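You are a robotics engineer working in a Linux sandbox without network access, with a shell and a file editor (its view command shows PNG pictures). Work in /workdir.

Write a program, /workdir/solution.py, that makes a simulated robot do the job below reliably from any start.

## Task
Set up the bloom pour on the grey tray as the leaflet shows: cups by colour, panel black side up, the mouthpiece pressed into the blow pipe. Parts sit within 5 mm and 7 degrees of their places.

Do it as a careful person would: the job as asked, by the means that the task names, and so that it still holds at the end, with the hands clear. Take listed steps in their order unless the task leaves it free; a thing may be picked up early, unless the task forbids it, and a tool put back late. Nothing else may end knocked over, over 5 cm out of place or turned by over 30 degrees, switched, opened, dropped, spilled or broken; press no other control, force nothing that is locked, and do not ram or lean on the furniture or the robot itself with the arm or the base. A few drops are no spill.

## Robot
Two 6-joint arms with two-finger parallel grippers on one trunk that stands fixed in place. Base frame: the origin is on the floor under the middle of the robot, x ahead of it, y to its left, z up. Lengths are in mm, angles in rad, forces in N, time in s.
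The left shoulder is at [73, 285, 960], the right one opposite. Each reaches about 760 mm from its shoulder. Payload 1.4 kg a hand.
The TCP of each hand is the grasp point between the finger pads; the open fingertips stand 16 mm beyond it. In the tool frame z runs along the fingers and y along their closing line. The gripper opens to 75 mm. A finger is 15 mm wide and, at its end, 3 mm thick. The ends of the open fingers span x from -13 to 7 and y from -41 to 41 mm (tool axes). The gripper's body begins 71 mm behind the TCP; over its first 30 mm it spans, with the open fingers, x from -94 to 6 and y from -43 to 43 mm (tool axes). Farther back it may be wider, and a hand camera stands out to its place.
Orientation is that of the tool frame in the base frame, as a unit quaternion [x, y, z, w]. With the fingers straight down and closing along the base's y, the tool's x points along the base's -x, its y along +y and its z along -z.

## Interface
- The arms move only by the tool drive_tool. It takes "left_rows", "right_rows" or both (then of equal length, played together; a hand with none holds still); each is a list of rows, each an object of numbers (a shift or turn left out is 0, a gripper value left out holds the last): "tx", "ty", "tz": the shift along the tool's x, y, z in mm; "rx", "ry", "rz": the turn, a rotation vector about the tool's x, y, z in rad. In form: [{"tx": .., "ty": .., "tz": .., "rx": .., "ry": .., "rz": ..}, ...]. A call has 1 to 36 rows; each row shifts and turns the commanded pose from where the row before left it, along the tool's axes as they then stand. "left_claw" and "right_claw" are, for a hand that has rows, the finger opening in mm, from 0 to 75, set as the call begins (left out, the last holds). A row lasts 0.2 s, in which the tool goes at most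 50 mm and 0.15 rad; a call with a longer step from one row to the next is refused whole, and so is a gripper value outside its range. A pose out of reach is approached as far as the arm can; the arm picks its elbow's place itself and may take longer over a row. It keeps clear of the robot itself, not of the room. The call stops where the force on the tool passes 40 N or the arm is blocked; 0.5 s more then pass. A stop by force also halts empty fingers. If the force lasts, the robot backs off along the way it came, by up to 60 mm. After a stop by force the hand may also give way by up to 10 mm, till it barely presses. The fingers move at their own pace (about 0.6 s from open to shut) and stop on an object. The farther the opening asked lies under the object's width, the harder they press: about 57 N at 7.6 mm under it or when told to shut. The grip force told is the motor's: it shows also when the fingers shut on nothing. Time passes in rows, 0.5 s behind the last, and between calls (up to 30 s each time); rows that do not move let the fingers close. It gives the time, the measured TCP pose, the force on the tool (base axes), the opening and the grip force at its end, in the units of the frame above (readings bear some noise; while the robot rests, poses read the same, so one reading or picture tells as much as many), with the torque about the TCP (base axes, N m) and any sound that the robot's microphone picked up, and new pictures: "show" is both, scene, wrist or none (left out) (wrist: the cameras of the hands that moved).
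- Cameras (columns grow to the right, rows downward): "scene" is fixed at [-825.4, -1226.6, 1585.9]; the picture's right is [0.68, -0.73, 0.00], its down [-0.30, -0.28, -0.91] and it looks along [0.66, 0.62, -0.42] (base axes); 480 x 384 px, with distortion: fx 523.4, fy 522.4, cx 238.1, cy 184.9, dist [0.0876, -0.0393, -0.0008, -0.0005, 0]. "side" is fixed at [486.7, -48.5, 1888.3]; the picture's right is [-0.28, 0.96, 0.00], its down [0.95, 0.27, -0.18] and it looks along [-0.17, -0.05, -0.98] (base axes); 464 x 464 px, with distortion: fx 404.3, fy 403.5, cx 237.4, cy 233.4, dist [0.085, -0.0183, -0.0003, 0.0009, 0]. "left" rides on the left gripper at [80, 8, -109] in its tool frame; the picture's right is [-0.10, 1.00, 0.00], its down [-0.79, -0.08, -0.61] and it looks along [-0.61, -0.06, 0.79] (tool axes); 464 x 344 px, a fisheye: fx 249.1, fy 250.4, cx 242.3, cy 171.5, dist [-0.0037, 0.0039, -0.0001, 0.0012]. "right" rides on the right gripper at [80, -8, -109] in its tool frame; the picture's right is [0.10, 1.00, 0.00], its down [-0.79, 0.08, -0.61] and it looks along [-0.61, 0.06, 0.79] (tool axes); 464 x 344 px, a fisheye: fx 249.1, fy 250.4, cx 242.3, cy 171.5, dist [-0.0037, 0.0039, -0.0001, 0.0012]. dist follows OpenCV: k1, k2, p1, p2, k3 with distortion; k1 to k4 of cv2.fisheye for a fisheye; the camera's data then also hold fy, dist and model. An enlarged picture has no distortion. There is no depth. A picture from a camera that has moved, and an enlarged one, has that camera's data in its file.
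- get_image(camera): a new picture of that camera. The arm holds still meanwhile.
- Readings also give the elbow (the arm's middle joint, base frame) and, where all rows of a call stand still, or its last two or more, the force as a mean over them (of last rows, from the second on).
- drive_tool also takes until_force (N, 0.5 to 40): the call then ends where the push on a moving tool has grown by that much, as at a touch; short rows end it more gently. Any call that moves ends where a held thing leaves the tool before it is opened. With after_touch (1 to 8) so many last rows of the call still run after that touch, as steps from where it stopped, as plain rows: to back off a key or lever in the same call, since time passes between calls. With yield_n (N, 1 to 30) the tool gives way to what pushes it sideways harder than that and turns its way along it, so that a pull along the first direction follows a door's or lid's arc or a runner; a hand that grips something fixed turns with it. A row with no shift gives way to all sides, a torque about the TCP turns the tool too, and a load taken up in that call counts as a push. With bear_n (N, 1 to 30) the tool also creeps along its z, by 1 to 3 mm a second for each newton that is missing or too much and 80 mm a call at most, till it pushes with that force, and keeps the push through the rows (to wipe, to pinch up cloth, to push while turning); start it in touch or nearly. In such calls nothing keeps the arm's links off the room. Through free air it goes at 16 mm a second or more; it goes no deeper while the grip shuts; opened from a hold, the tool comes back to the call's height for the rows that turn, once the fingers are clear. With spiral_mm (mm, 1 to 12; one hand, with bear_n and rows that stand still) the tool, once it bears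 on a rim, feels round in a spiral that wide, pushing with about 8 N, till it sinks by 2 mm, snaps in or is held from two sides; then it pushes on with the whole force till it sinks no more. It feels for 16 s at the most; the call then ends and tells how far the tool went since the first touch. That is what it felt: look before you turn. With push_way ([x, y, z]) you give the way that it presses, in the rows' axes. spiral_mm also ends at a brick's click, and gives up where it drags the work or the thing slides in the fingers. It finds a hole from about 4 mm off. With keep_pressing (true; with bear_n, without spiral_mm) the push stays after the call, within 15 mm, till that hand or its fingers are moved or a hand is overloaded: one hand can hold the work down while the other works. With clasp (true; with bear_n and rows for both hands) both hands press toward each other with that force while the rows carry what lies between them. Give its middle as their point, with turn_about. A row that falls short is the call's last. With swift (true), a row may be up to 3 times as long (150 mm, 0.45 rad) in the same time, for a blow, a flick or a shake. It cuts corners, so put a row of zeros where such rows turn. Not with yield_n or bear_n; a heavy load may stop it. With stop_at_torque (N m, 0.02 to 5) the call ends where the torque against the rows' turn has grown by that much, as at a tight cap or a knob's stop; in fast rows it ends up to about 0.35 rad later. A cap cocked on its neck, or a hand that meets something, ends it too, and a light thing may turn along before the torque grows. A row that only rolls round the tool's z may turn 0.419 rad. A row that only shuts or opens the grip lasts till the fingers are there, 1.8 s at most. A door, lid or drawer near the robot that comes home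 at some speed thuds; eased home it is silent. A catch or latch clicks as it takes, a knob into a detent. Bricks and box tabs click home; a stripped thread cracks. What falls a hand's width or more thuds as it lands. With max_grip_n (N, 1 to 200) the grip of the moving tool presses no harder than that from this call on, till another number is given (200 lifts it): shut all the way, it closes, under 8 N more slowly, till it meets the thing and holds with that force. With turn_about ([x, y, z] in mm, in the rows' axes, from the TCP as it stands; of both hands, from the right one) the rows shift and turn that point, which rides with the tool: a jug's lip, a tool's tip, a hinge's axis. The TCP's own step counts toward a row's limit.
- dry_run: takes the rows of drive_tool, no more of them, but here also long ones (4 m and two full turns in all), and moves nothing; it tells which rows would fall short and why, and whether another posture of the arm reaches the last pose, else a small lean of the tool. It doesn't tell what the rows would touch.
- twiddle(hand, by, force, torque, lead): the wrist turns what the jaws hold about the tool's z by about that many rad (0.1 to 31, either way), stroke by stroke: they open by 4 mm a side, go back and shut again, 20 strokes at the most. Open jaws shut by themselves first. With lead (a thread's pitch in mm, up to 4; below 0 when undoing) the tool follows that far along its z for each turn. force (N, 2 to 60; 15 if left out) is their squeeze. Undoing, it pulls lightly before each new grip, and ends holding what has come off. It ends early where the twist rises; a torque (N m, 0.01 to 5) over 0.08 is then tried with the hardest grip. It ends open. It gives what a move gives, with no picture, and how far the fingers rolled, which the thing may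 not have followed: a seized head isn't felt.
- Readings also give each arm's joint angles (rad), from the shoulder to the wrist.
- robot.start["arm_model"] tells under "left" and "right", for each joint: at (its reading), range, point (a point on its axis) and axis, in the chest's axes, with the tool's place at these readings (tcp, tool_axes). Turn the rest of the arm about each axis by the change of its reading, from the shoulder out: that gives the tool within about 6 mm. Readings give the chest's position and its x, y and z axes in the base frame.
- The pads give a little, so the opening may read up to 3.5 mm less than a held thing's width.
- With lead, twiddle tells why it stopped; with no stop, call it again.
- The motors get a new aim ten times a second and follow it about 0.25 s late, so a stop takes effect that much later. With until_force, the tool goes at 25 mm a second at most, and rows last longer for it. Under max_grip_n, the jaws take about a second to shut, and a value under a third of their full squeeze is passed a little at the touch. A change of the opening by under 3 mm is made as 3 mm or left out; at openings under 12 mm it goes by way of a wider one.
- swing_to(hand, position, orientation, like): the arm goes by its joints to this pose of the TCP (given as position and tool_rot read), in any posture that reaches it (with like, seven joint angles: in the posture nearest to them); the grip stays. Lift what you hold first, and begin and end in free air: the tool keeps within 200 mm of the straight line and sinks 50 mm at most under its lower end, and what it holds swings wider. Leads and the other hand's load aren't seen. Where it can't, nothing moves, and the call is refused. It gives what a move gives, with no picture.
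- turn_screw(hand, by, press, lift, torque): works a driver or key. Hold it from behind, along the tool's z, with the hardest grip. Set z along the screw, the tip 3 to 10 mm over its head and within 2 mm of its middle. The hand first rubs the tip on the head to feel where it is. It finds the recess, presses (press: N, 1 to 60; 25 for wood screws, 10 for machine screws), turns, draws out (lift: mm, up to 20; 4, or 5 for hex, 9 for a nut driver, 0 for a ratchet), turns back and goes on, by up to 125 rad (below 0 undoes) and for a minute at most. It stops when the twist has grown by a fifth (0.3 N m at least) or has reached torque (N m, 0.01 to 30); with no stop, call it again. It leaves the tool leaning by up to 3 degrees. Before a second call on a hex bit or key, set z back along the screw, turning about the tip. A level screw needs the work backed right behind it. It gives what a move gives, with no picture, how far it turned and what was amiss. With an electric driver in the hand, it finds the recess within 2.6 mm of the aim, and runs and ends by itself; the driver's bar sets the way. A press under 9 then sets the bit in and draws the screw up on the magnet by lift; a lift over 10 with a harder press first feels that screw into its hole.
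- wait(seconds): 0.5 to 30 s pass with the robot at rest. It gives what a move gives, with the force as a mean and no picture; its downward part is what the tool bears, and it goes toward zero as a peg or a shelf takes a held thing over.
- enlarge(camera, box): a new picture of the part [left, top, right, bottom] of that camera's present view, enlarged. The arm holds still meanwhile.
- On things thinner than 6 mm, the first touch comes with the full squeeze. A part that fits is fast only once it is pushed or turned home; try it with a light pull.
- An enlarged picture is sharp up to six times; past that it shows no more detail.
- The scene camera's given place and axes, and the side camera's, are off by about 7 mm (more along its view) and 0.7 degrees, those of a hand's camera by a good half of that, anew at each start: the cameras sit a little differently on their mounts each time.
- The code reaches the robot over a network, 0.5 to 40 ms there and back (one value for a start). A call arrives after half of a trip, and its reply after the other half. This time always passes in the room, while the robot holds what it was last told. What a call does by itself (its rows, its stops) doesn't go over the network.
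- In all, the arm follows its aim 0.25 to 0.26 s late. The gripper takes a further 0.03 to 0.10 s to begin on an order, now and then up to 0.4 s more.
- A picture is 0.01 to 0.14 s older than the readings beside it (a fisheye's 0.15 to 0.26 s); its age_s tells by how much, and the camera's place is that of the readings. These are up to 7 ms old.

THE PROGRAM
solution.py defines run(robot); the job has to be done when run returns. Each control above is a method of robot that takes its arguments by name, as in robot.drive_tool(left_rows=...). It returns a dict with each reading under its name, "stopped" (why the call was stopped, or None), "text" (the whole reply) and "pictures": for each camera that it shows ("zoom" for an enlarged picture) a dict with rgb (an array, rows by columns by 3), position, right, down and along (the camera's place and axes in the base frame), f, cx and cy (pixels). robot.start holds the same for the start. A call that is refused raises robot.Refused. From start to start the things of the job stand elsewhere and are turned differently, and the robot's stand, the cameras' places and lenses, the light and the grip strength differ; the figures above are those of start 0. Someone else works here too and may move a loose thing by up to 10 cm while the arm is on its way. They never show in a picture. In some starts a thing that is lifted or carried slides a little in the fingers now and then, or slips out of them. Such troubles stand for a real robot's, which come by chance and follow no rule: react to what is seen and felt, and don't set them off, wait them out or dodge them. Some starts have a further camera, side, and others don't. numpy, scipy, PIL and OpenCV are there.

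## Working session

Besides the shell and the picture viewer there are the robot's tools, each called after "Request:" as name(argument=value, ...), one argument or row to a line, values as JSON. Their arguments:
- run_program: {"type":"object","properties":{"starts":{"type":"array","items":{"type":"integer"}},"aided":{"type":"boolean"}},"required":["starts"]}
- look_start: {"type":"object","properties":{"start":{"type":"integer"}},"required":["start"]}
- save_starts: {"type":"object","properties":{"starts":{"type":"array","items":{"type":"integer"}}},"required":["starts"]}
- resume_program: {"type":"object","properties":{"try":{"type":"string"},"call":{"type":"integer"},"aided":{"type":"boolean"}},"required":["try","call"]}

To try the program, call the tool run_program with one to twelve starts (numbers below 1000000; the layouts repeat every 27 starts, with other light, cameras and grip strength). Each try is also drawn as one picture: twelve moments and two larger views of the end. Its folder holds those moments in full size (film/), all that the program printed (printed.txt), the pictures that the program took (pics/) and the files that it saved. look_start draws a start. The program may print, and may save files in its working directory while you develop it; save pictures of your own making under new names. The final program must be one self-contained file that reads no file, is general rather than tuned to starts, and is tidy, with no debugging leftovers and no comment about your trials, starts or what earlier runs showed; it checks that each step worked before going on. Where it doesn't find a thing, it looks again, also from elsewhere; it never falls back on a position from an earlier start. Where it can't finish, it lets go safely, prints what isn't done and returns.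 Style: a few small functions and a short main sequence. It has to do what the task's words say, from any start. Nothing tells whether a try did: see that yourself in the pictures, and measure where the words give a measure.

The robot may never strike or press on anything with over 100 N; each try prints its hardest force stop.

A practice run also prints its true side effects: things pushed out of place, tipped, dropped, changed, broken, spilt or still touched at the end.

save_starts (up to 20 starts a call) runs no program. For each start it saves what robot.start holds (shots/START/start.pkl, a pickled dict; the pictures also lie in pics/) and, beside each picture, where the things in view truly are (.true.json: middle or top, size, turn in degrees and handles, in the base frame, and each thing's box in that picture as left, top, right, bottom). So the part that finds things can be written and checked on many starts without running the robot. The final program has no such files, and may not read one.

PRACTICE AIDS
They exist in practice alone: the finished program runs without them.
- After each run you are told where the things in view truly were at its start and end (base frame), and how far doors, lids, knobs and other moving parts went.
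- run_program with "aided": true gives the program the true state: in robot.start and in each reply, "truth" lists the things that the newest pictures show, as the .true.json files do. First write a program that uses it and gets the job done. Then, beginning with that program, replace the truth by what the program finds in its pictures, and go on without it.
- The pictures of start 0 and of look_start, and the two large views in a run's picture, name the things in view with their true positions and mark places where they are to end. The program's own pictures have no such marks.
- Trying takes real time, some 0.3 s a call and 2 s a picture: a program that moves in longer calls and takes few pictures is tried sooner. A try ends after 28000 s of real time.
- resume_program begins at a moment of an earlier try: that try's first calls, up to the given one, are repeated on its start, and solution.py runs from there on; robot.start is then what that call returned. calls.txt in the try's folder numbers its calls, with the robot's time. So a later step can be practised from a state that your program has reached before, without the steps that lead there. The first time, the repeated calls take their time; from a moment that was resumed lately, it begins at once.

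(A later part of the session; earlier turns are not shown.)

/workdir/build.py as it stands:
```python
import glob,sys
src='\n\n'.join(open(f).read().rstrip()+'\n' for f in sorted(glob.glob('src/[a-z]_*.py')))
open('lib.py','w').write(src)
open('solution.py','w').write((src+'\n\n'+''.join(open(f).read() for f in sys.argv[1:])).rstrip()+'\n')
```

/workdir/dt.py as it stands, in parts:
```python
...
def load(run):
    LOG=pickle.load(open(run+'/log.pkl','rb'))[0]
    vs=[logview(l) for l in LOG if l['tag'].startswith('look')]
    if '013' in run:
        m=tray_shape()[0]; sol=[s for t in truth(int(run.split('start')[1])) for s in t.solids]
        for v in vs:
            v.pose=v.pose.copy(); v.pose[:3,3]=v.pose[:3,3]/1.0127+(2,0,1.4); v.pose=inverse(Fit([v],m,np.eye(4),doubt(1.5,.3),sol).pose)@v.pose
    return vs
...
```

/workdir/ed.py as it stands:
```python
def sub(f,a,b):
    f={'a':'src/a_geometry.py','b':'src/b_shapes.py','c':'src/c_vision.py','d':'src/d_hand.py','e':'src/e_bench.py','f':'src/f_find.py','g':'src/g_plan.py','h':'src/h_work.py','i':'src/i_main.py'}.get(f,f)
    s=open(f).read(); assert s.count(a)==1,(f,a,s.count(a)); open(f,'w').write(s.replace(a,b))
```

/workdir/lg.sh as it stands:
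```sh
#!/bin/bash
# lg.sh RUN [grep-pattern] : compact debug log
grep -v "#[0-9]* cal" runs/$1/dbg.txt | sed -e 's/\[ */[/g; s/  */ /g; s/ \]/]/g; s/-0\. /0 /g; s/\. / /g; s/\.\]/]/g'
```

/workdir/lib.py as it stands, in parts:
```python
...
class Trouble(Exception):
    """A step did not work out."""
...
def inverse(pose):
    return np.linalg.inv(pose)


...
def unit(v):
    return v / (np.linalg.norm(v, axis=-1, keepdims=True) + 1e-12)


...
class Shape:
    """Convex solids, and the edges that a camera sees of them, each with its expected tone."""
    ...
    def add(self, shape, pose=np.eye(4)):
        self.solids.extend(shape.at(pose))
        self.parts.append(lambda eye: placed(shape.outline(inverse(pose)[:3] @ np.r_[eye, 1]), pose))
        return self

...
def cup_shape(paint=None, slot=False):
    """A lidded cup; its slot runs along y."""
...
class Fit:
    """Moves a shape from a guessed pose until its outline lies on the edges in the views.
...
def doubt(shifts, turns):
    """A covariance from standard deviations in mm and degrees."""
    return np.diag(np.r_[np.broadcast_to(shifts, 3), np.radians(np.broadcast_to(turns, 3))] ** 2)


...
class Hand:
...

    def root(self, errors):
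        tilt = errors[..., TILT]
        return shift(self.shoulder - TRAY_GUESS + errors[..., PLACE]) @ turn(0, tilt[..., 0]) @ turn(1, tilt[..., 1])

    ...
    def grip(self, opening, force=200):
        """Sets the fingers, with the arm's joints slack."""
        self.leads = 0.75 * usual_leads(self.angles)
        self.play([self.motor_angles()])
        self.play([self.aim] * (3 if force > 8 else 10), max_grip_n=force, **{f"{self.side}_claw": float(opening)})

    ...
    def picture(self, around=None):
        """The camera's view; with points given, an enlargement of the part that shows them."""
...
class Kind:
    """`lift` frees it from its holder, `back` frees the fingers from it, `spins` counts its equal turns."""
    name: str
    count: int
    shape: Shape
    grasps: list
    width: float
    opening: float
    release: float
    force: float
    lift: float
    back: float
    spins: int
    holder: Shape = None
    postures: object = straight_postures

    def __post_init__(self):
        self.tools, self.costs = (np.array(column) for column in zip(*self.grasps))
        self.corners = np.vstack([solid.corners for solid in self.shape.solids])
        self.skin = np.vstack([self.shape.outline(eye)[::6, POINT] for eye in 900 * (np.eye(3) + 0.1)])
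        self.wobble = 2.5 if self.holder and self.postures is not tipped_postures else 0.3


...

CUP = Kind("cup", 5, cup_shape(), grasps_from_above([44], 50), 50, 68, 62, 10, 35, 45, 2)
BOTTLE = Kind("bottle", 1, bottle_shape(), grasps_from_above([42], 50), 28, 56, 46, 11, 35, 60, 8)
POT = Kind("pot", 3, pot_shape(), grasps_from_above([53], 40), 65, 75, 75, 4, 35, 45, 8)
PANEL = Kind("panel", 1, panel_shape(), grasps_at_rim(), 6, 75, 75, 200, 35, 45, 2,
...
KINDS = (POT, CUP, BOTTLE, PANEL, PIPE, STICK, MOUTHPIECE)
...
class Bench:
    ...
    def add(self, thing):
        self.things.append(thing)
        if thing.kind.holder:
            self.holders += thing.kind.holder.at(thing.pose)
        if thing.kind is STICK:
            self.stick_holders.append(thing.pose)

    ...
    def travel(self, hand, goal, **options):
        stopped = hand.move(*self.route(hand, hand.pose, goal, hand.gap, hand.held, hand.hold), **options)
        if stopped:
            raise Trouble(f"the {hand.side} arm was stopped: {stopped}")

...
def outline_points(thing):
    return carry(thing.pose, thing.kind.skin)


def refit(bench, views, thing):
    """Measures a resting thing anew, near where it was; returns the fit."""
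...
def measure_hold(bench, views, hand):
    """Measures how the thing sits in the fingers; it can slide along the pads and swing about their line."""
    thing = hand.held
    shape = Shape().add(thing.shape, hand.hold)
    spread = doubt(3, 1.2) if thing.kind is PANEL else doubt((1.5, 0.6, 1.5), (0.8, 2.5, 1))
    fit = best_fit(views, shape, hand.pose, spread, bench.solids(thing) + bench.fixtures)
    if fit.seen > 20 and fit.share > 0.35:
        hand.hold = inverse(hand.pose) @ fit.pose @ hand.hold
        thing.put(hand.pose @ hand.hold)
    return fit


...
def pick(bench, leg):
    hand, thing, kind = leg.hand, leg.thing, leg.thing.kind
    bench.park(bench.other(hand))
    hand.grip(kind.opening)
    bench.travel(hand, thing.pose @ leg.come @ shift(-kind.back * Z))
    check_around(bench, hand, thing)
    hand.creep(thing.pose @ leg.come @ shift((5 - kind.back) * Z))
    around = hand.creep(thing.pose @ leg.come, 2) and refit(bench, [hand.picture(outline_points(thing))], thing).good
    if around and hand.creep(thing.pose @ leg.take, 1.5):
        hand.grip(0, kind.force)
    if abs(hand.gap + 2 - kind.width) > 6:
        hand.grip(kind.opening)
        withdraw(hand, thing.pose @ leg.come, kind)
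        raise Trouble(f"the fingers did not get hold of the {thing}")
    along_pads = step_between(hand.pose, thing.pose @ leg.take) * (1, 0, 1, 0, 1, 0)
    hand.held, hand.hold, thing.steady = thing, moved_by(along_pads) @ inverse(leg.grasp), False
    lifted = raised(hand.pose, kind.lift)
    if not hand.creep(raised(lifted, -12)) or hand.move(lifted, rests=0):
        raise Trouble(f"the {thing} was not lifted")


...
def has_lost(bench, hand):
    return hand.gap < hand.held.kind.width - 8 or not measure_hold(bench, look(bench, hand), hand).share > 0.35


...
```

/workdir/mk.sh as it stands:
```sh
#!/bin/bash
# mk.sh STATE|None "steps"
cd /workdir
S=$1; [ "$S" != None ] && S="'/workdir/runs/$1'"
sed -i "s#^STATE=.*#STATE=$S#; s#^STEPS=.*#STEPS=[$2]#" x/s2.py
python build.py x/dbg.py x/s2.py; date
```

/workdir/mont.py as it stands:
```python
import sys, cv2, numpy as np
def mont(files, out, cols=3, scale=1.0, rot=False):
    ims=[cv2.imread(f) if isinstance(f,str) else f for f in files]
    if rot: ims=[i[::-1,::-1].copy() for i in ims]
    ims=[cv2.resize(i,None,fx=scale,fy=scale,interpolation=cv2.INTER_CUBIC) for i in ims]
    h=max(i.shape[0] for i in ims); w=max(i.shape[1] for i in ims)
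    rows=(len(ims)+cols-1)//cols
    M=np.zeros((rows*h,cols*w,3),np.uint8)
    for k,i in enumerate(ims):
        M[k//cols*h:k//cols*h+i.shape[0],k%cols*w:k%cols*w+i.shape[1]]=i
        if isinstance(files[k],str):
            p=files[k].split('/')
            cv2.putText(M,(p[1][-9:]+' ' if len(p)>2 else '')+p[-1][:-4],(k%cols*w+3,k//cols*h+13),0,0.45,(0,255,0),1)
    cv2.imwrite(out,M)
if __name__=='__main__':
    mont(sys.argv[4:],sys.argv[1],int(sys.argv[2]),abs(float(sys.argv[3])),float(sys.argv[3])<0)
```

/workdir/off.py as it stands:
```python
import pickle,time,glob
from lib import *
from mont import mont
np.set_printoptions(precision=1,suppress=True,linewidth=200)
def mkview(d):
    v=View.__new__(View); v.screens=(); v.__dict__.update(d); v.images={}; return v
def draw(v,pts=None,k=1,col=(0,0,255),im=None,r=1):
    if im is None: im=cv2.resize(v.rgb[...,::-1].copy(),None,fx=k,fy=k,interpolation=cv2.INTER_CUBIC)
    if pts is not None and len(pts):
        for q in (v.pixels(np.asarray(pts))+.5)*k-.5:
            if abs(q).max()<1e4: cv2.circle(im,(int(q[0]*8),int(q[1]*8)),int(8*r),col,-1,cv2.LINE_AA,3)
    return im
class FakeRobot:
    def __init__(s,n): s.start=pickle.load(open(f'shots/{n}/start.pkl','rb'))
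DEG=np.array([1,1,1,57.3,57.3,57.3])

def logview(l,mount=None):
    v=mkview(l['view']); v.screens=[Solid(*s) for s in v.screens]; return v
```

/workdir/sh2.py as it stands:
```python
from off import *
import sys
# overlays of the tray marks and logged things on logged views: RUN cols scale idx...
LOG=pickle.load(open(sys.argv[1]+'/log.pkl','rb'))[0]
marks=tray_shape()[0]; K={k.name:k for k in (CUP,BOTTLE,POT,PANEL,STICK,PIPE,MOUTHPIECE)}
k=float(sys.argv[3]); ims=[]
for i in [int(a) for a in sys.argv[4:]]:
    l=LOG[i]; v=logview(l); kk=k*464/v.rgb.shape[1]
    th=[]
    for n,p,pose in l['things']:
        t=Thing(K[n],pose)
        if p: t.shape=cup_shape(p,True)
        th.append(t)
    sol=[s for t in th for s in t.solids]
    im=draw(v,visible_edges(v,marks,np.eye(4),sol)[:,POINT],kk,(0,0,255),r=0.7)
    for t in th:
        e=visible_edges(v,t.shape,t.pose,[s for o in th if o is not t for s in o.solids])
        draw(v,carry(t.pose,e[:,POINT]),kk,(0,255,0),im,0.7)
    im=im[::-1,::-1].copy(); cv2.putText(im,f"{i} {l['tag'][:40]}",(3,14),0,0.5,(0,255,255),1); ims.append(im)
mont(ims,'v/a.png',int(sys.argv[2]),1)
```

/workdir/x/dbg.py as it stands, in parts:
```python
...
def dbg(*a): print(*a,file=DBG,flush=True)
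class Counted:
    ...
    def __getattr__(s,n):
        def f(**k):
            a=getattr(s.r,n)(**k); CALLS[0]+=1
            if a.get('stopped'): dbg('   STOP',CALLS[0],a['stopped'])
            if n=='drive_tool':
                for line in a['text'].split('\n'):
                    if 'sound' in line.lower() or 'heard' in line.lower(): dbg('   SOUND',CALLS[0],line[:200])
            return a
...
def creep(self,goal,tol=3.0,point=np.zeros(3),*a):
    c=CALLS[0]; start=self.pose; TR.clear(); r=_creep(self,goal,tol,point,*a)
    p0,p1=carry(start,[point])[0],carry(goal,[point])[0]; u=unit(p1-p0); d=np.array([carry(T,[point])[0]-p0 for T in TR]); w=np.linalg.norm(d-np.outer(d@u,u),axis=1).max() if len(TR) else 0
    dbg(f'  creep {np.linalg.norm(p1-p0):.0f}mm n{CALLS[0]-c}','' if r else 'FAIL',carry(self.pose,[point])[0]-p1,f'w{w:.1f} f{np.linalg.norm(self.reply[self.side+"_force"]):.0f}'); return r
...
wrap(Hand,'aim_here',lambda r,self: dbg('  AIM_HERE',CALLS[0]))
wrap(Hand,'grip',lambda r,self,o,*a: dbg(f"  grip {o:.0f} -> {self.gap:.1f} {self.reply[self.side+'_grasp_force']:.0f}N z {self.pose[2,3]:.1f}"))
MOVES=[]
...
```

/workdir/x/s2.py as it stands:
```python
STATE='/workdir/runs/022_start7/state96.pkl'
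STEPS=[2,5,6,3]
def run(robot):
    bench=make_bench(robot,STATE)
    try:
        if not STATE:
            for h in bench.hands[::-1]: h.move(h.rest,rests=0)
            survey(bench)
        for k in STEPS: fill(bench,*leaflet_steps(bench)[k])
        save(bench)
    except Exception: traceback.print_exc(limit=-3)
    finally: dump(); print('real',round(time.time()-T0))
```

View /workdir/v/a.png

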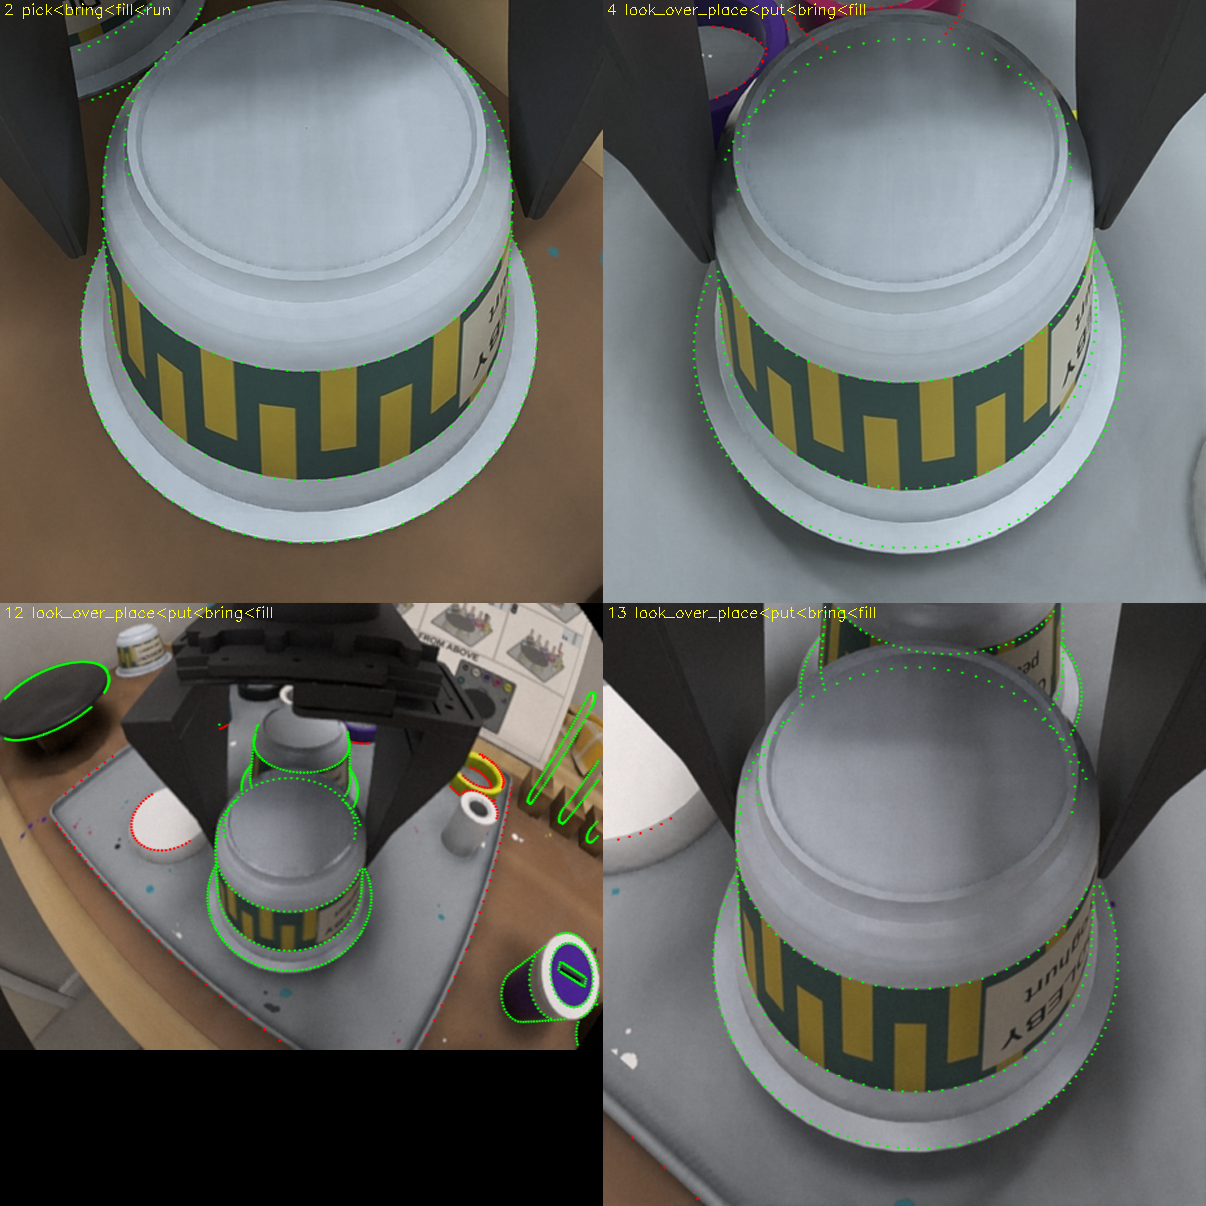

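```bash
cd /workdir && cat > sq.py <<'E'
from off import *
import sys
K={k.name:k for k in KINDS}
for run in sys.argv[1:]:
  LOG=pickle.load(open(run+'/log.pkl','rb'))[0]; first=None
  for i,l in enumerate(LOG):
    if l['held']=='None' or l['hold'] is None: first=None; continue
    if first is not None or logview(l).fisheye is not None: continue
    first=hold=l['hold']; kind=K[l['held'].split()[-1]]; v=logview(l); y=unit(inverse(hold)[:3,1]*(1,1,0)); x=np.cross(Z,y); R=[]
    shape=cup_shape(l['held'].split()[0],True) if kind is CUP else kind.shape
    for sy in np.arange(.84,1.021,.02):
      for sx in np.arange(1,1.121,.02):
        S=np.eye(4); S[:3,:3]+=(sy-1)*np.outer(y,y)+(sx-1)*np.outer(x,x)
        f=Fit([v],Shape().add(shape,hold@S),l['tool'],doubt((1.5,.6,1.5),(.8,2.5,1)))
        R.append((round(f.share,2),round(sy,2),round(sx,2),(f.step*DEG).round(1).tolist()))
    R.sort(reverse=True); print(run,i,l['held'],l['gap'],*[(float(a),float(b),float(c),d) for a,b,c,d in R[:2]])
E
python sq.py runs/024_start7 runs/023_start7 runs/025_start7 runs/022_start7 runs/021_start4 2>&1 | tail -20
```

```text
runs/024_start7 4 pot 62.6 (0.8, 0.94, 1.02, [0.3, 0.8, 1.8, 0.4, 0.5, -0.0]) (0.77, 0.92, 1.0, [2.0, 0.9, -0.9, 0.4, 0.3, 0.1])
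runs/024_start7 13 pot 68.3 (0.78, 0.96, 1.02, [-0.8, -1.4, 2.5, 0.6, 0.6, -0.2]) (0.75, 0.94, 1.0, [1.1, -1.7, -0.4, 0.4, 0.1, -0.0])
runs/025_start7 2 pot 65.3 (0.87, 0.94, 1.0, [0.0, 0.7, -0.1, 0.0, -0.4, -0.1]) (0.79, 0.98, 1.06, [-4.0, 0.4, 4.9, -0.1, -0.3, 0.0])
runs/025_start7 9 pot 62.6 (0.65, 0.94, 1.06, [-2.2, -0.9, 0.7, 0.3, -0.6, -0.4]) (0.63, 0.94, 1.04, [-1.5, -0.9, 0.5, 0.5, -0.4, -0.5])
runs/025_start7 12 pot 57.1 (0.73, 0.84, 1.02, [-0.2, -0.3, 1.0, -0.0, -0.1, -1.6]) (0.68, 0.84, 1.04, [-0.8, -0.5, 0.9, -0.2, -0.4, -1.1])
runs/025_start7 15 pot 54.7 (0.6, 0.84, 1.04, [-1.1, -0.9, 3.3, 0.3, -0.5, 0.6]) (0.56, 0.84, 1.02, [-0.1, -1.0, 2.4, 0.5, -0.4, 0.2])
runs/025_start7 18 pot 50.7 (0.2, 0.84, 1.12, [-2.2, -0.2, -0.6, 0.2, -2.6, -0.2]) (0.19, 0.84, 1.08, [-1.1, -0.2, 0.4, 0.1, -1.8, -0.1])
runs/025_start7 21 pot 42.8 (0.13, 0.88, 1.04, [-1.5, 0.1, -0.2, 0.0, -2.0, -0.0]) (0.13, 0.86, 1.04, [-1.4, -0.3, -0.2, 0.1, -2.0, -0.1])
runs/022_start7 4 bottle 24.8 (0.14, 0.96, 1.08, [0.4, 0.2, 0.5, 0.0, -0.4, -0.1]) (0.14, 0.9, 1.06, [-0.3, -0.4, 0.1, 0.2, -0.2, -0.2])
```

```bash
cd /workdir && grep -c "hold" runs/0{17,18,19,20,21,22}*/dbg.txt; ./lg.sh 022_start7 | head -24; python sq.py runs/017_start3 runs/017_start7 2>&1 | tail -12
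```

```text
runs/017_start3/dbg.txt:0
runs/017_start4/dbg.txt:21
runs/017_start7/dbg.txt:16
runs/018_start3/dbg.txt:0
runs/019_start3/dbg.txt:0
runs/020_start0/dbg.txt:0
runs/020_start4/dbg.txt:0
runs/021_start4/dbg.txt:0
runs/021_start7/dbg.txt:0
runs/022_start7/dbg.txt:2
== call 36 t31 right bottle [-62.3 -404.4] -> [35 128 5] cost 15 yaw 52 pitch 40 h 42
 grip 56 -> 56.1 0N z 297.4
 #1 refit bottle 144/0.62 [1.3 1.2 0 0.1 0.1 0.8] -> [-61.1 -403.1 0.3] yaw 8 lean 0.1
 creep 8mm n3 [-0.9 0.4 0.4] w3.9 f6
 creep 55mm n9 [0.6 -0.2 -0.3] w2.0 f3
 #2 refit bottle 79/0.81 [0.8 0.1 0.8 -0.1 0 -1.3] -> [-60.4 -402.9 1] yaw 7 lean 0.1
 creep 1mm n2 [-0.3 -0.4 -0.8] w1.0 f5
 grip 0 -> 24.8 23N z 42.3
 creep 23mm n5 [-0.2 0.1 1.3] w1.0 f4
 #4 hold 131/0.73 [0.6 -2.6 -0.1 0.1 0.5 0.1]
 creep 11mm n4 [-0.5 -0.2 1.1] w3.8 f2
 #6 hold 131/0.73 [0 -0.2 0 0.2 -0.2 -0.3]
 creep 3mm n2 [-0.4 -0.1 -0.2] w3.1 f9
 creep 8mm n4 [0.4 0.7 0.8] w4.1 f3
 creep 12mm n3 [0.5 1.5 2.6] w1.4 f9
 grip 46 -> 45.9 0N z 46.6
 creep 2mm n1 [-1 -1.3 -1.5] w0.0 f3
 creep 30mm n7 [0.9 -0.6 0.8] w5.0 f11
 #8 refit bottle 116/0.72 [-0.3 0.4 -0.1 0 0 0.1] -> [34.7 128.4 4.9] yaw 0 lean 0.0
 PUT bottle misfit [0.5 0]
== call 96 t80 left pot [100.1 240.3] -> [-82 -54 5] cost 7 yaw -1 pitch 0 h 61
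 grip 75 -> 75.1 0N z 287.6
 #10 refit pot 377/0.64 [0.8 0.3 -0.2 0.3 -0.5 -1.7] -> [101 240.7 0.1] yaw -2 lean 0.6
 creep 6mm n4 [-0.1 -0.5 -0.5] w2.1 f3
runs/017_start7 26 purple cup 47.9 (0.98, 1.02, 1.04, [0.7, 1.0, 2.9, 0.2, 0.6, -0.1]) (0.98, 1.0, 1.0, [2.0, 1.1, 1.2, 0.2, 0.1, -0.1])
runs/017_start7 37 yellow cup 47.9 (0.99, 1.02, 1.04, [-1.6, -0.5, 2.3, -0.1, 0.5, 0.0]) (0.98, 1.02, 1.0, [-0.9, -0.4, 1.4, -0.1, 0.0, -0.2])
runs/017_start7 50 pink cup 48.3 (0.73, 1.0, 1.0, [-1.0, -0.1, 0.7, 0.1, 0.1, -0.2]) (0.72, 1.0, 1.04, [-0.9, 0.0, 0.5, 0.1, 0.4, -0.2])
runs/017_start7 59 black cup 46.2 (0.53, 0.94, 1.04, [0.7, -0.3, 1.0, 0.1, 0.0, -0.2]) (0.53, 0.94, 1.02, [0.7, -0.2, 0.9, 0.1, 0.0, -0.2])
runs/017_start7 68 white cup 46.2 (0.93, 1.02, 1.0, [-0.4, -2.5, 1.2, 0.0, 0.7, 0.0]) (0.92, 1.02, 1.02, [-0.7, -2.5, 1.7, 0.1, 0.6, 0.1])
runs/017_start7 77 white cup 47.6 (0.72, 1.0, 1.02, [-0.5, 1.5, 0.1, -0.6, -1.4, -0.3]) (0.7, 1.02, 1.04, [-1.4, 1.4, 1.4, -0.6, -1.6, -0.2])
```

```bash
cd /workdir && ls runs/026_start9; tail -3 runs/026_start9/calls.txt | cut -c1-300; cat tr.py | head -20; cat runs/026_start9/dbg.txt | tail -4
```

```text
calls.txt
dbg.txt
film
film.png
pics
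printed.txt
solution.py
16 26.9 s get_image
17 32.1 s drive_tool
18 32.8 s swing_to
from off import *
import sys
run,call=sys.argv[1],int(sys.argv[2])
LOG,E=pickle.load(open(f'runs/{run}/log.pkl','rb')); m=[m for m in pickle.load(open(f'runs/{run}/moves.pkl','rb')) if m['call']==call][0]
st=pickle.load(open(sys.argv[3],'rb')); r=FakeRobot(0); r.start=st['start']; h=Hand(r,m['side']); h.errors=E[m['side']=='right'][0]
for k,a in enumerate(list(m['aims'][:12])+[m['motors']]):
    h.angles=a; T=h.pose; print(k,T[:3,3],round(np.degrees(np.arccos(-T[2,2]))),round(np.degrees(heading(T))),end=' | ')
  #5 cal l 363/0.86 [-6.2 -0.4 -4.9  0.1  0.5 -0.1]
  #6 cal l 383/0.72 [-3.2  1.5 -1.8  0.1  0.2  0. ]
  #7 cal l 598/0.84 [ 0.4  2.3 -1.5  0.1  0.1 -0. ]
  AIM_HERE 18
```

```bash
cd /workdir && python - <<'E'
from ed import sub
sub('e','''    """`lift` frees it from its holder, `back` frees the fingers from it, `spins` counts its equal turns."""''',
'''    """`lift` frees it from its holder, `back` frees the fingers from it, `spins` counts its equal turns.

    The fingers shut no farther than `shut`, which keeps them from crushing a thin wall.
    """''')
sub('e','''    postures: object = straight_postures
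''','''    postures: object = straight_postures
    shut: float = 0.0
''')
sub('e','50, 68, 62, 10, 35, 45, 2)','50, 68, 62, 20, 35, 45, 2)')
sub('e','28, 56, 46, 11, 35, 60, 8)','28, 56, 46, 15, 35, 60, 8)')
sub('e','65, 75, 75, 4, 35, 45, 8)','71, 75, 75, 6, 35, 45, 8, shut=64.5)')
sub('e','''        if stopped:
            raise Trouble(f"the {hand.side} arm was stopped: {stopped}")''','''        if stopped:
            raise (NoWay if stopped == "out of reach" else Trouble)(f"the {hand.side} arm was stopped: {stopped}")''')
sub('f','''    shape = Shape().add(thing.shape, hand.hold)
''','''    squeeze = np.diag([1, (hand.gap + 2) / thing.kind.width if thing.kind.shut else 1, 1, 1])
    shape = Shape().add(thing.shape, squeeze @ hand.hold)
''')
sub('h','''    around = hand.creep(thing.pose @ leg.come, 2) and refit(bench, [hand.picture(outline_points(thing))], thing).good
    if around and hand.creep(thing.pose @ leg.take, 1.5):
        hand.grip(0, kind.force)
    if abs(hand.gap + 2 - kind.width) > 6:
''','''    around = hand.creep(thing.pose @ leg.come, 2) and refit(bench, [hand.picture(outline_points(thing))], thing).good
    if around and hand.creep(thing.pose @ leg.take, 1.5):
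        hand.grip(kind.shut, kind.force)
    if not hand.grips(kind.width):
''')
sub('h','return hand.gap < hand.held.kind.width - 8 or not','return not hand.grips(hand.held.kind.width) or not')
sub('d','''    def root(self, errors):''','''    def grips(self, width):
        return abs(self.gap + 3 - width) < 6 and self.reply[f"{self.side}_grasp_force"] > 1

    def root(self, errors):''')
sub('x/dbg.py',"""            if n=='drive_tool':
""","""            if 'out of reach' in a.get('text',''): dbg('   REACH',CALLS[0],a['text'][:400])
            if n=='drive_tool':
""")
sub('x/dbg.py','''{self.reply[self.side+'_grasp_force']:.0f}N''','''{self.reply[self.side+'_grasp_force']:.1f}N''')
E
./mk.sh None 0,1,2,3,4,5,6
```

```text
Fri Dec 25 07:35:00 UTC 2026
```

Request:
run_program(
  starts=[9,0],
)

```text
start 9: the program ran to its end; ended at 708 s after 639 calls; force stops 0; side effects: bs pot2 is still touched; picture: runs/028_start9/film.png
truly, at the start (base frame, mm): stand pot middle [541.0, 294.0, 759.0], turned -89.0 degrees; stand pot middle [492.0, 412.0, 759.0], turned 180.0 degrees; primed oval panel middle [317.0, 352.0, 787.0], turned -90.0 degrees; mixing stick middle [533.0, -145.0, 794.0], turned 0.0 degrees; lidded black paint cup middle [342.0, -258.0, 754.0], turned -90.0 degrees; lidded white paint cup middle [267.0, -338.0, 754.0], turned -90.0 degrees; stand pot middle [437.0, -250.0, 759.0], turned -80.0 degrees; lidded pink paint cup middle [267.0, -258.0, 754.0], turned -90.0 degrees; mixing stick middle [533.0, -268.0, 794.0], turned 0.0 degrees; mixing stick middle [533.0, -186.0, 794.0], turned 0.0 degrees; lidded yellow paint cup middle [267.0, -178.0, 754.0], turned -90.0 degrees; mixing stick middle [533.0, -309.0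, 794.0], turned 0.0 degrees; lidded purple paint cup middle [342.0, -178.0, 754.0], turned -90.0 degrees; activator bottle middle [334.0, -327.0, 771.0], turned -96.0 degrees; short blow pipe middle [427.0, -345.0, 802.0], turned 180.0 degrees; mixing stick middle [533.0, -227.0, 794.0], turned 0.0 degrees
truly, at the end (base frame, mm): stand pot middle [310.0, -7.0, 764.0], turned -134.0 degrees; stand pot middle [398.0, 47.0, 764.0], turned 180.0 degrees; primed oval panel middle [317.0, 352.0, 787.0], turned -90.0 degrees; mixing stick middle [533.0, -145.0, 794.0], turned 0.0 degrees; lidded black paint cup middle [505.0, 173.0, 759.0], turned -90.0 degrees; lidded white paint cup middle [503.0, 110.0, 759.0], turned 90.0 degrees; stand pot middle [308.0, 105.0, 796.0], turned -37.0 degrees; lidded pink paint cup middle [503.0, -15.0, 759.0], turned 90.0 degrees; mixing stick middle [533.0, -268.0, 794.0], turned 0.0 degrees; mixing stick middle [533.0, -186.0, 794.0], turned 0.0 degrees; lidded yellow paint cup middle [504.0, -80.0, 759.0], turned -90.0 degrees; mixing stick middle [533.0, -309.0, 794.0], turned 0.0 degrees; lidded purple paint cup middle [504.0, 46.0, 759.0], turned -90.0 degrees; activator bottle middle [426.0, 174.0, 776.0], turned 1.0 degrees; short blow pipe middle [427.0, -345.0, 802.0], turned 180.0 degrees; mixing stick middle [533.0, -227.0, 794.0], turned 0.0 degrees
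the pot was not lifted
Traceback (most recent call last):
  File "solution.py", line 1626, in bring
    pick(bench, leg)
    ~~~~^^^^^^^^^^^^
  File "solution.py", line 1532, in pick
    raise Trouble(f"the {thing} was not lifted")
<run_path>.Trouble: the pot was not lifted

During handling of the above exception, another exception occurred:

Traceback (most recent call last):
  File "solution.py", line 1637, in bring
    put(bench, leg.undone())
    ~~~^^^^^^^^^^^^^^^^^^^^^
  File "solution.py", line 1691, in new
    r=old(*a,**k); after(r,*a,**k); return r
  File "solution.py", line 1588, in put
    raise Trouble(f"the {thing} does not go into its place")
<run_path>.Trouble: the pot does not go into its place
real 955

start 0: the program ran to its end; ended at 210 s after 145 calls; force stops 0; side effects: none; picture: runs/028_start0/film.png
truly, at the start (base frame, mm): stand pot middle [472.0, 236.0, 759.0], turned -101.0 degrees; stand pot middle [442.0, 362.0, 759.0], turned 180.0 degrees; primed oval panel middle [267.0, 302.0, 787.0], turned -90.0 degrees; mixing stick middle [483.0, -195.0, 794.0], turned 0.0 degrees; lidded black paint cup middle [292.0, -308.0, 754.0], turned -90.0 degrees; lidded white paint cup middle [220.0, -404.0, 754.0], turned -76.0 degrees; stand pot middle [387.0, -300.0, 759.0], turned -80.0 degrees; lidded pink paint cup middle [217.0, -308.0, 754.0], turned -90.0 degrees; mixing stick middle [483.0, -318.0, 794.0], turned 0.0 degrees; mixing stick middle [483.0, -236.0, 794.0], turned 0.0 degrees; lidded yellow paint cup middle [217.0, -228.0, 754.0], turned -90.0 degrees; mixing stick middle [483.0, -359.0, 794.0], turned 0.0 degrees; lidded purple paint cup middle [292.0, -228.0, 754.0], turned -90.0 degrees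; activator bottle middle [326.0, -403.0, 771.0], turned -24.0 degrees; short blow pipe middle [377.0, -395.0, 802.0], turned 180.0 degrees; mixing stick middle [483.0, -277.0, 794.0], turned 0.0 degrees
truly, at the end (base frame, mm): stand pot middle [472.0, 236.0, 759.0], turned -101.0 degrees; stand pot middle [442.0, 362.0, 759.0], turned 180.0 degrees; primed oval panel middle [267.0, 302.0, 787.0], turned -90.0 degrees; mixing stick middle [483.0, -195.0, 794.0], turned 0.0 degrees; lidded black paint cup middle [454.0, 122.0, 759.0], turned -90.0 degrees; lidded white paint cup middle [220.0, -404.0, 754.0], turned -76.0 degrees; stand pot middle [387.0, -300.0, 759.0], turned -80.0 degrees; lidded pink paint cup middle [217.0, -308.0, 754.0], turned -90.0 degrees; mixing stick middle [483.0, -318.0, 794.0], turned 0.0 degrees; mixing stick middle [483.0, -236.0, 794.0], turned 0.0 degrees; lidded yellow paint cup middle [217.0, -228.0, 754.0], turned -90.0 degrees; mixing stick middle [483.0, -359.0, 794.0], turned 0.0 degrees; lidded purple paint cup middle [453.0, -4.0, 759.0], turned 90.0 degrees; activator bottle middle [326.0, -403.0, 771.0], turned -24.0 degrees; short blow pipe middle [377.0, -395.0, 802.0], turned 180.0 degrees; mixing stick middle [483.0, -277.0, 794.0], turned 0.0 degrees
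Traceback (most recent call last):
  File "solution.py", line 1691, in new
    r=old(*a,**k); after(r,*a,**k); return r
  File "solution.py", line 1619, in next_way
    return choose(bench, pairs) if pairs else []
           ~~~~~~^^^^^^^^^^^^^^
  File "solution.py", line 1485, in choose
    raise Trouble(f"no way to bring the {pairs[0][0]} to its place")
<run_path>.Trouble: no way to bring the yellow cup to its place
real 307
```

```bash
cd /workdir && ./lg.sh 028_start9 | grep -E "^==|PUT|FAIL|REACH|STOP|RELOC|grip (0|64) " | cut -c1-200 | head -50;  ./lg.sh 028_start9 | tail -48 | head -22; ./lg.sh 028_start0 | grep -E "^==|PUT|FAIL|REACH|STOP|RELOC" | cut -c1-200
```

```text
 REACH 17 time_s: 31.8
 REACH 19 time_s: 33.3
== call 40 t136 left purple cup [-50.3 -225.2] -> [112 0 5] cost 14 yaw -44 pitch 30 h 44
 grip 0 -> 47.9 16.7N z 43.2
 PUT purple cup misfit [0.8 0.2]
== call 98 t229 right yellow cup [-125.1 -225.1] -> [112 -126 5] cost 9 yaw 105 pitch 0 h 44
 grip 0 -> 47.5 16.7N z 44.7
 PUT yellow cup misfit [1.4 0.3]
== call 150 t304 right pink cup [-125.1 -304.8] -> [112 -63 5] cost 14 yaw 106 pitch 0 h 44
 grip 0 -> 47.5 16.9N z 43.7
 PUT pink cup misfit [1 0.2]
== call 206 t379 left black cup [-50.3 -304.8] -> [112 126 5] cost 14 yaw -76 pitch 50 h 44
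 grip 0 -> 47.9 17.1N z 45.2
 PUT black cup misfit [1.6 0.1]
== call 257 t450 right white cup [-125 -384.6] -> [112 63 5] cost 23 yaw -91 pitch 40 h 44
 grip 0 -> 48.2 16.1N z 44.6
 PUT white cup misfit [1 0.2]
== call 319 t536 right bottle [-58.6 -373.6] -> [35 128 5] cost 15 yaw -48 pitch 30 h 42
 grip 0 -> 27.1 13.6N z 42.7
 PUT bottle misfit [0.4 0.1]
== call 388 t609 left pot [148.9 247.3] -> [-82 -54 5] cost 8 yaw 0 pitch 10 h 53
 grip 64 -> 64.7 2.5N z 52.7
 PUT pot misfit [3 0.2]
== call 443 t670 left pot [100 365.3] -> [6 0 5] cost 9 yaw -13 pitch 0 h 53
 STOP 462 stopped in row 4 (left hand): the held thing left the tool; the commanded pose is now the measured one
 grip 64 -> 64.4 2.1N z 52.3
 PUT pot misfit [0.8 0.2]
== call 496 t728 right pot [44.6 -296.8] -> [-82 54 5] cost 9 yaw 2 pitch 20 h 53
 STOP 516 stopped in row 5 (right hand): the held thing left the tool; the commanded pose is now the measured one
 grip 64 -> 63.0 3.4N z 52.9
 PUT pot misfit [4.9 0.7]
== call 553 t804 left pot [-80.8 56] -> [-82 54 5] cost 7 yaw -36 pitch 1 h 53
 grip 64 -> 66.0 9.9N z 55.1
 STOP 574 stopped in row 2 (left hand): the held thing left the tool; the commanded pose is now the measured one
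 creep 23mm n5 FAIL [-0.1 0.3 -9.9] w1.0 f1
 STOP 582 stopped in row 2 (left hand): the held thing left the tool; the commanded pose is now the measured one
 creep 12mm n4 FAIL [0 -0.1 0.2] w0.9 f0
 STOP 588 stopped in row 2 (left hand): the held thing left the tool; the commanded pose is now the measured one
 STOP 589 stopped (left hand): the held thing left the tool; the commanded pose is now the measured one
 creep 3mm n4 FAIL [-0.6 0.6 0.7] w3.2 f1
 STOP 592 stopped in row 2 (left hand): the held thing left the tool; the commanded pose is now the measured one
 creep 9mm n4 FAIL [-2.7 -0.1 0.5] w2.7 f1
 STOP 594 stopped in row 1 (left hand): the held thing left the tool; the commanded pose is now the measured one
 creep 22mm n2 FAIL [-3.6 0.5 -22.1] w1.0 f1
 STOP 600 stopped in row 2 (left hand): the held thing left the tool; the commanded pose is now the measured one
 STOP 601 stopped (left hand): the held thing left the tool; the commanded pose is now the measured one
 creep 11mm n4 FAIL [-3.7 1.1 -4.5] w2.2 f1
 STOP 604 stopped in row 2 (left hand): the held thing left the tool; the commanded pose is now the measured one
 creep 3mm n2 FAIL [-3.1 1.6 -1] w0.1 f1
 STOP 606 stopped in row 2 (left hand): the held thing left the tool; the commanded pose is now the measured one
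 STOP 592 stopped in row 2 (left hand): the held thing left the tool; the commanded pose is now the measured one
 AIM_HERE 593
 creep 9mm n4 FAIL [-2.7 -0.1 0.5] w2.7 f1
 STOP 594 stopped in row 1 (left hand): the held thing left the tool; the commanded pose is now the measured one
 AIM_HERE 595
 creep 22mm n2 FAIL [-3.6 0.5 -22.1] w1.0 f1
 #108 hold 353/0.65 [0.2 0.1 -0.5 0.2 -0.1 -0.2]
 STOP 600 stopped in row 2 (left hand): the held thing left the tool; the commanded pose is now the measured one
 STOP 601 stopped (left hand): the held thing left the tool; the commanded pose is now the measured one
 AIM_HERE 601
 creep 11mm n4 FAIL [-3.7 1.1 -4.5] w2.2 f1
 #110 hold 346/0.63 [0.1 0 -0.1 0.1 0 -0.2]
 STOP 604 stopped in row 2 (left hand): the held thing left the tool; the commanded pose is now the measured one
 AIM_HERE 605
 creep 3mm n2 FAIL [-3.1 1.6 -1] w0.1 f1
 STOP 606 stopped in row 2 (left hand): the held thing left the tool; the commanded pose is now the measured one
 AIM_HERE 607
 creep 8mm n2 FAIL [-3.5 1.9 5.4] w1.1 f1
 STOP 608 stopped in row 2 (left hand): the held thing left the tool; the commanded pose is now the measured one
 STOP 609 stopped (left hand): the held thing left the tool; the commanded pose is now the measured one
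 AIM_HERE 609
 creep 17mm n2 FAIL [-1.8 0.6 -16.3] w2.0 f1
== call 36 t129 right purple cup [-50 -225.3] -> [112 0 5] cost 11 yaw -61 pitch 0 h 44
 PUT purple cup misfit [1.5 0.4]
== call 85 t213 right black cup [-49.9 -304.9] -> [112 126 5] cost 17 yaw 59 pitch 30 h 44
 PUT black cup misfit [1.1 0.2]
```

```bash
cd /workdir && for s in 2 3 6 7; do grep -E "SOUND|grip 0|STOP" runs/027_start$s/dbg.txt | cut -c1-120 | tr '\n' '|'; echo; done; grep -E "SOUND|grip 0" runs/025_start7/dbg.txt | cut -c1-150; grep -A12 "REACH 17" runs/028_start9/dbg.txt | cut -c1-200;  ./lg.sh 028_start9 | sed -n '/call 496/,/STOP 582/p' | cut -c1-160
```

```text
  grip 0 -> 61.6 3N z 52.3|   SOUND 79 heard: crack|  grip 0 -> 59.5 3N z 52.4|  grip 0 -> 54.3 3N z 53.6|
  grip 0 -> 62.1 4N z 53.7|  grip 0 -> 62.6 3N z 52.7|   SOUND 129 heard: crack|  grip 0 -> 56.1 4N z 53.4|
   SOUND 40 heard: crack|  grip 0 -> 59.8 3N z 53.8|  grip 0 -> 57.5 3N z 54.3|  grip 0 -> 56.9 3N z 54.8|
  grip 0 -> 64.6 3N z 53.5|   STOP 47 stopped in row 18 (left hand): the held thing left the tool; the commanded pose is now the measured one|  grip 0 -> 62.6 3N z 52.0|   STOP 82 stopped in row 6 (left hand): the held thing left the tool; the commanded pose is now the measured one|
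  grip 0 -> 65.3 3N z 53.5
  grip 0 -> 62.9 2N z 54.7
  grip 0 -> 62.6 4N z 52.5
   SOUND 346 heard: crack
  grip 0 -> 57.1 4N z 52.3
  grip 0 -> 54.7 4N z 54.2
  grip 0 -> 50.7 4N z 53.1
  grip 0 -> 45.6 6N z 62.7
   REACH 17 time_s: 31.8
left_position: [270.4, 297.7, 916.2]
left_tool_rot: [0.158, 0.944, 0.119, 0.263]
left_force: [2.0, -1.8, 2.3]
left_wrist_torque: [0.11, 0.08, -0.03]
left_finger_gap: 74.9
left_grasp_force: 0.0
left_joint angles: [0.26, -0.571, 0.0, 2.553, 0.637, 1.85, -0.147]
left_elbow: [-58.9, 331.0, 1182.0]
left hand out of reach, approached as far as the arm can: row 20 (row 20: the arm would meet
  AIM_HERE 18
   REACH 19 time_s: 33.3
left_position: [270.7, 296.5, 916.6]
== call 496 t728 right pot [44.6 -296.8] -> [-82 54 5] cost 9 yaw 2 pitch 20 h 53
 grip 75 -> 74.9 0.1N z 293.4
 #91 refit pot 434/0.79 [0.6 -0.4 -0.3 0.1 -0.1 0.6] -> [45.2 -297.1 -0.2] yaw 3 lean 0.1
 creep 4mm n2 [0.9 -0.3 0.6] w1.1 f5
 creep 40mm n7 [1.5 0.7 0.8] w2.0 f4
 #92 refit pot 208/0.79 [0.8 -0.8 0 0 -0.1 -0.8] -> [46.1 -297.9 -0.2] yaw 2 lean 0.2
 creep 2mm n3 [1.3 0.3 0.1] w1.7 f2
 STOP 516 stopped in row 5 (right hand): the held thing left the tool; the commanded pose is now the measured one
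 AIM_HERE 517
 grip 64 -> 63.0 3.4N z 52.9
 creep 23mm n5 [-0.4 0 -0.6] w1.9 f4
 #94 hold 309/0.60 [-0.2 0.2 -1.6 0.1 -0.2 0.8]
 creep 11mm n5 [-1.3 0.6 1.1] w3.4 f3
 #96 hold 303/0.59 [0 0 -0.1 0.2 -0.2 0.6]
 creep 4mm n4 [1.4 0.3 -0.4] w3.0 f3
 creep 8mm n2 [0.7 1.1 0.8] w1.2 f3
 creep 6mm n2 [-0.6 0.4 2] w1.3 f3
 grip 75 -> 74.9 0.1N z 57.5
 creep 0mm n1 [0 0 -0] w0.0 f2
 creep 23mm n5 [-1.6 -2.5 -2.2] w3.5 f3
 #98 refit pot 328/0.59 [2.2 0.6 -4.1 -0.2 0.7 -6] -> [-80.8 56 0.9] yaw 39 lean 0.7
 PUT pot misfit [4.9 0.7]
== call 553 t804 left pot [-80.8 56] -> [-82 54 5] cost 7 yaw -36 pitch 1 h 53
 grip 75 -> 74.6 0.1N z 300.3
 #100 refit pot 327/0.55 [-1.9 -2.3 2.4 0.2 -0.2 -0.9] -> [-80.8 53.1 3.3] yaw 38 lean 0.5
 creep 4mm n2 [-1.1 0.6 -2] w1.9 f4
 creep 38mm n6 [-0.1 -1.1 0.1] w1.1 f2
 #101 refit pot 143/0.53 [0.2 -1.6 -0.3 0 -0.1 0.2] -> [-79.7 52 3.1] yaw 38 lean 0.4
 creep 1mm n1 [0.3 -1.3 -0.8] w1.5 f4
 grip 64 -> 66.0 9.9N z 55.1
 STOP 574 stopped in row 2 (left hand): the held thing left the tool; the commanded pose is now the measured one
 AIM_HERE 575
 creep 23mm n5 FAIL [-0.1 0.3 -9.9] w1.0 f1
 #102 hold 182/0.67 [2.1 -0.5 0.5 -0.2 -0.9 -0.1]
 #104 hold 325/0.60 [-0.3 -0.2 0.9 -0.6 -0.1 -0.3]
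 STOP 582 stopped in row 2 (left hand): the held thing left the tool; the commanded pose is now the measured one
```

```bash
cd /workdir && python - <<'E'
import pickle
M=pickle.load(open('runs/028_start9/moves.pkl','rb'))
print([(m['call'],m['gap']) for m in M if 405<m['call']<430][::3])
print([(m['call'],m['gap']) for m in M if 514<m['call']<545][::3])
print([(m['call'],m['gap']) for m in M if 568<m['call']<600])
E
./lg.sh 028_start9 | grep "refit pot" | cut -c1-110; python sh2.py runs/028_start9 2 1.0 98 100 101 104
```

```text
[(406, 74.9), (409, 64.7), (412, 64.7), (415, 64.7), (420, 64.7), (423, 64.7), (428, 64.7)]
[(515, 74.9), (519, 63.0), (522, 63.0), (527, 63.0), (530, 63.0), (535, 63.0), (538, 63.0), (541, 63.7), (544, 74.9)]
[(569, 74.6), (570, 66.0), (571, 66.0), (572, 66.0), (573, 65.0), (574, 64.7), (577, 64.7), (580, 64.7), (581, 64.7), (582, 64.7), (586, 64.7), (587, 64.7), (588, 64.7), (590, 64.7), (591, 64.7), (592, 64.7), (594, 64.7), (598, 64.7), (599, 64.7)]
 #73 refit pot 402/0.71 [0.6 0.7 0.5 0.1 -0.2 1] -> [149.5 248 0.8] yaw 1 lean 0.3
 #74 refit pot 224/0.83 [-0.9 0.4 -0.9 0.1 0.1 -0.2] -> [148.6 248.3 -0.2] yaw 1 lean 0.2
 #80 refit pot 332/0.59 [1.6 -0.4 -2.5 -0.2 0.2 0.2] -> [-81.1 -55.4 2.5] yaw -45 lean 0.2
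 #82 refit pot 467/0.76 [-0.4 0.9 0.9 0.1 0 -1.7] -> [99.6 366.1 1.2] yaw 0 lean 0.1
 #83 refit pot 204/0.76 [0 0.9 -0.8 0.2 -0.1 -0.3] -> [99.6 367.1 0.4] yaw 0 lean 0.3
 #89 refit pot 450/0.75 [0.6 0.6 -0.2 0 -0.2 0] -> [6.6 0.6 4.8] yaw 0 lean 0.2
 #91 refit pot 434/0.79 [0.6 -0.4 -0.3 0.1 -0.1 0.6] -> [45.2 -297.1 -0.2] yaw 3 lean 0.1
 #92 refit pot 208/0.79 [0.8 -0.8 0 0 -0.1 -0.8] -> [46.1 -297.9 -0.2] yaw 2 lean 0.2
 #98 refit pot 328/0.59 [2.2 0.6 -4.1 -0.2 0.7 -6] -> [-80.8 56 0.9] yaw 39 lean 0.7
 #100 refit pot 327/0.55 [-1.9 -2.3 2.4 0.2 -0.2 -0.9] -> [-80.8 53.1 3.3] yaw 38 lean 0.5
 #101 refit pot 143/0.53 [0.2 -1.6 -0.3 0 -0.1 0.2] -> [-79.7 52 3.1] yaw 38 lean 0.4
```

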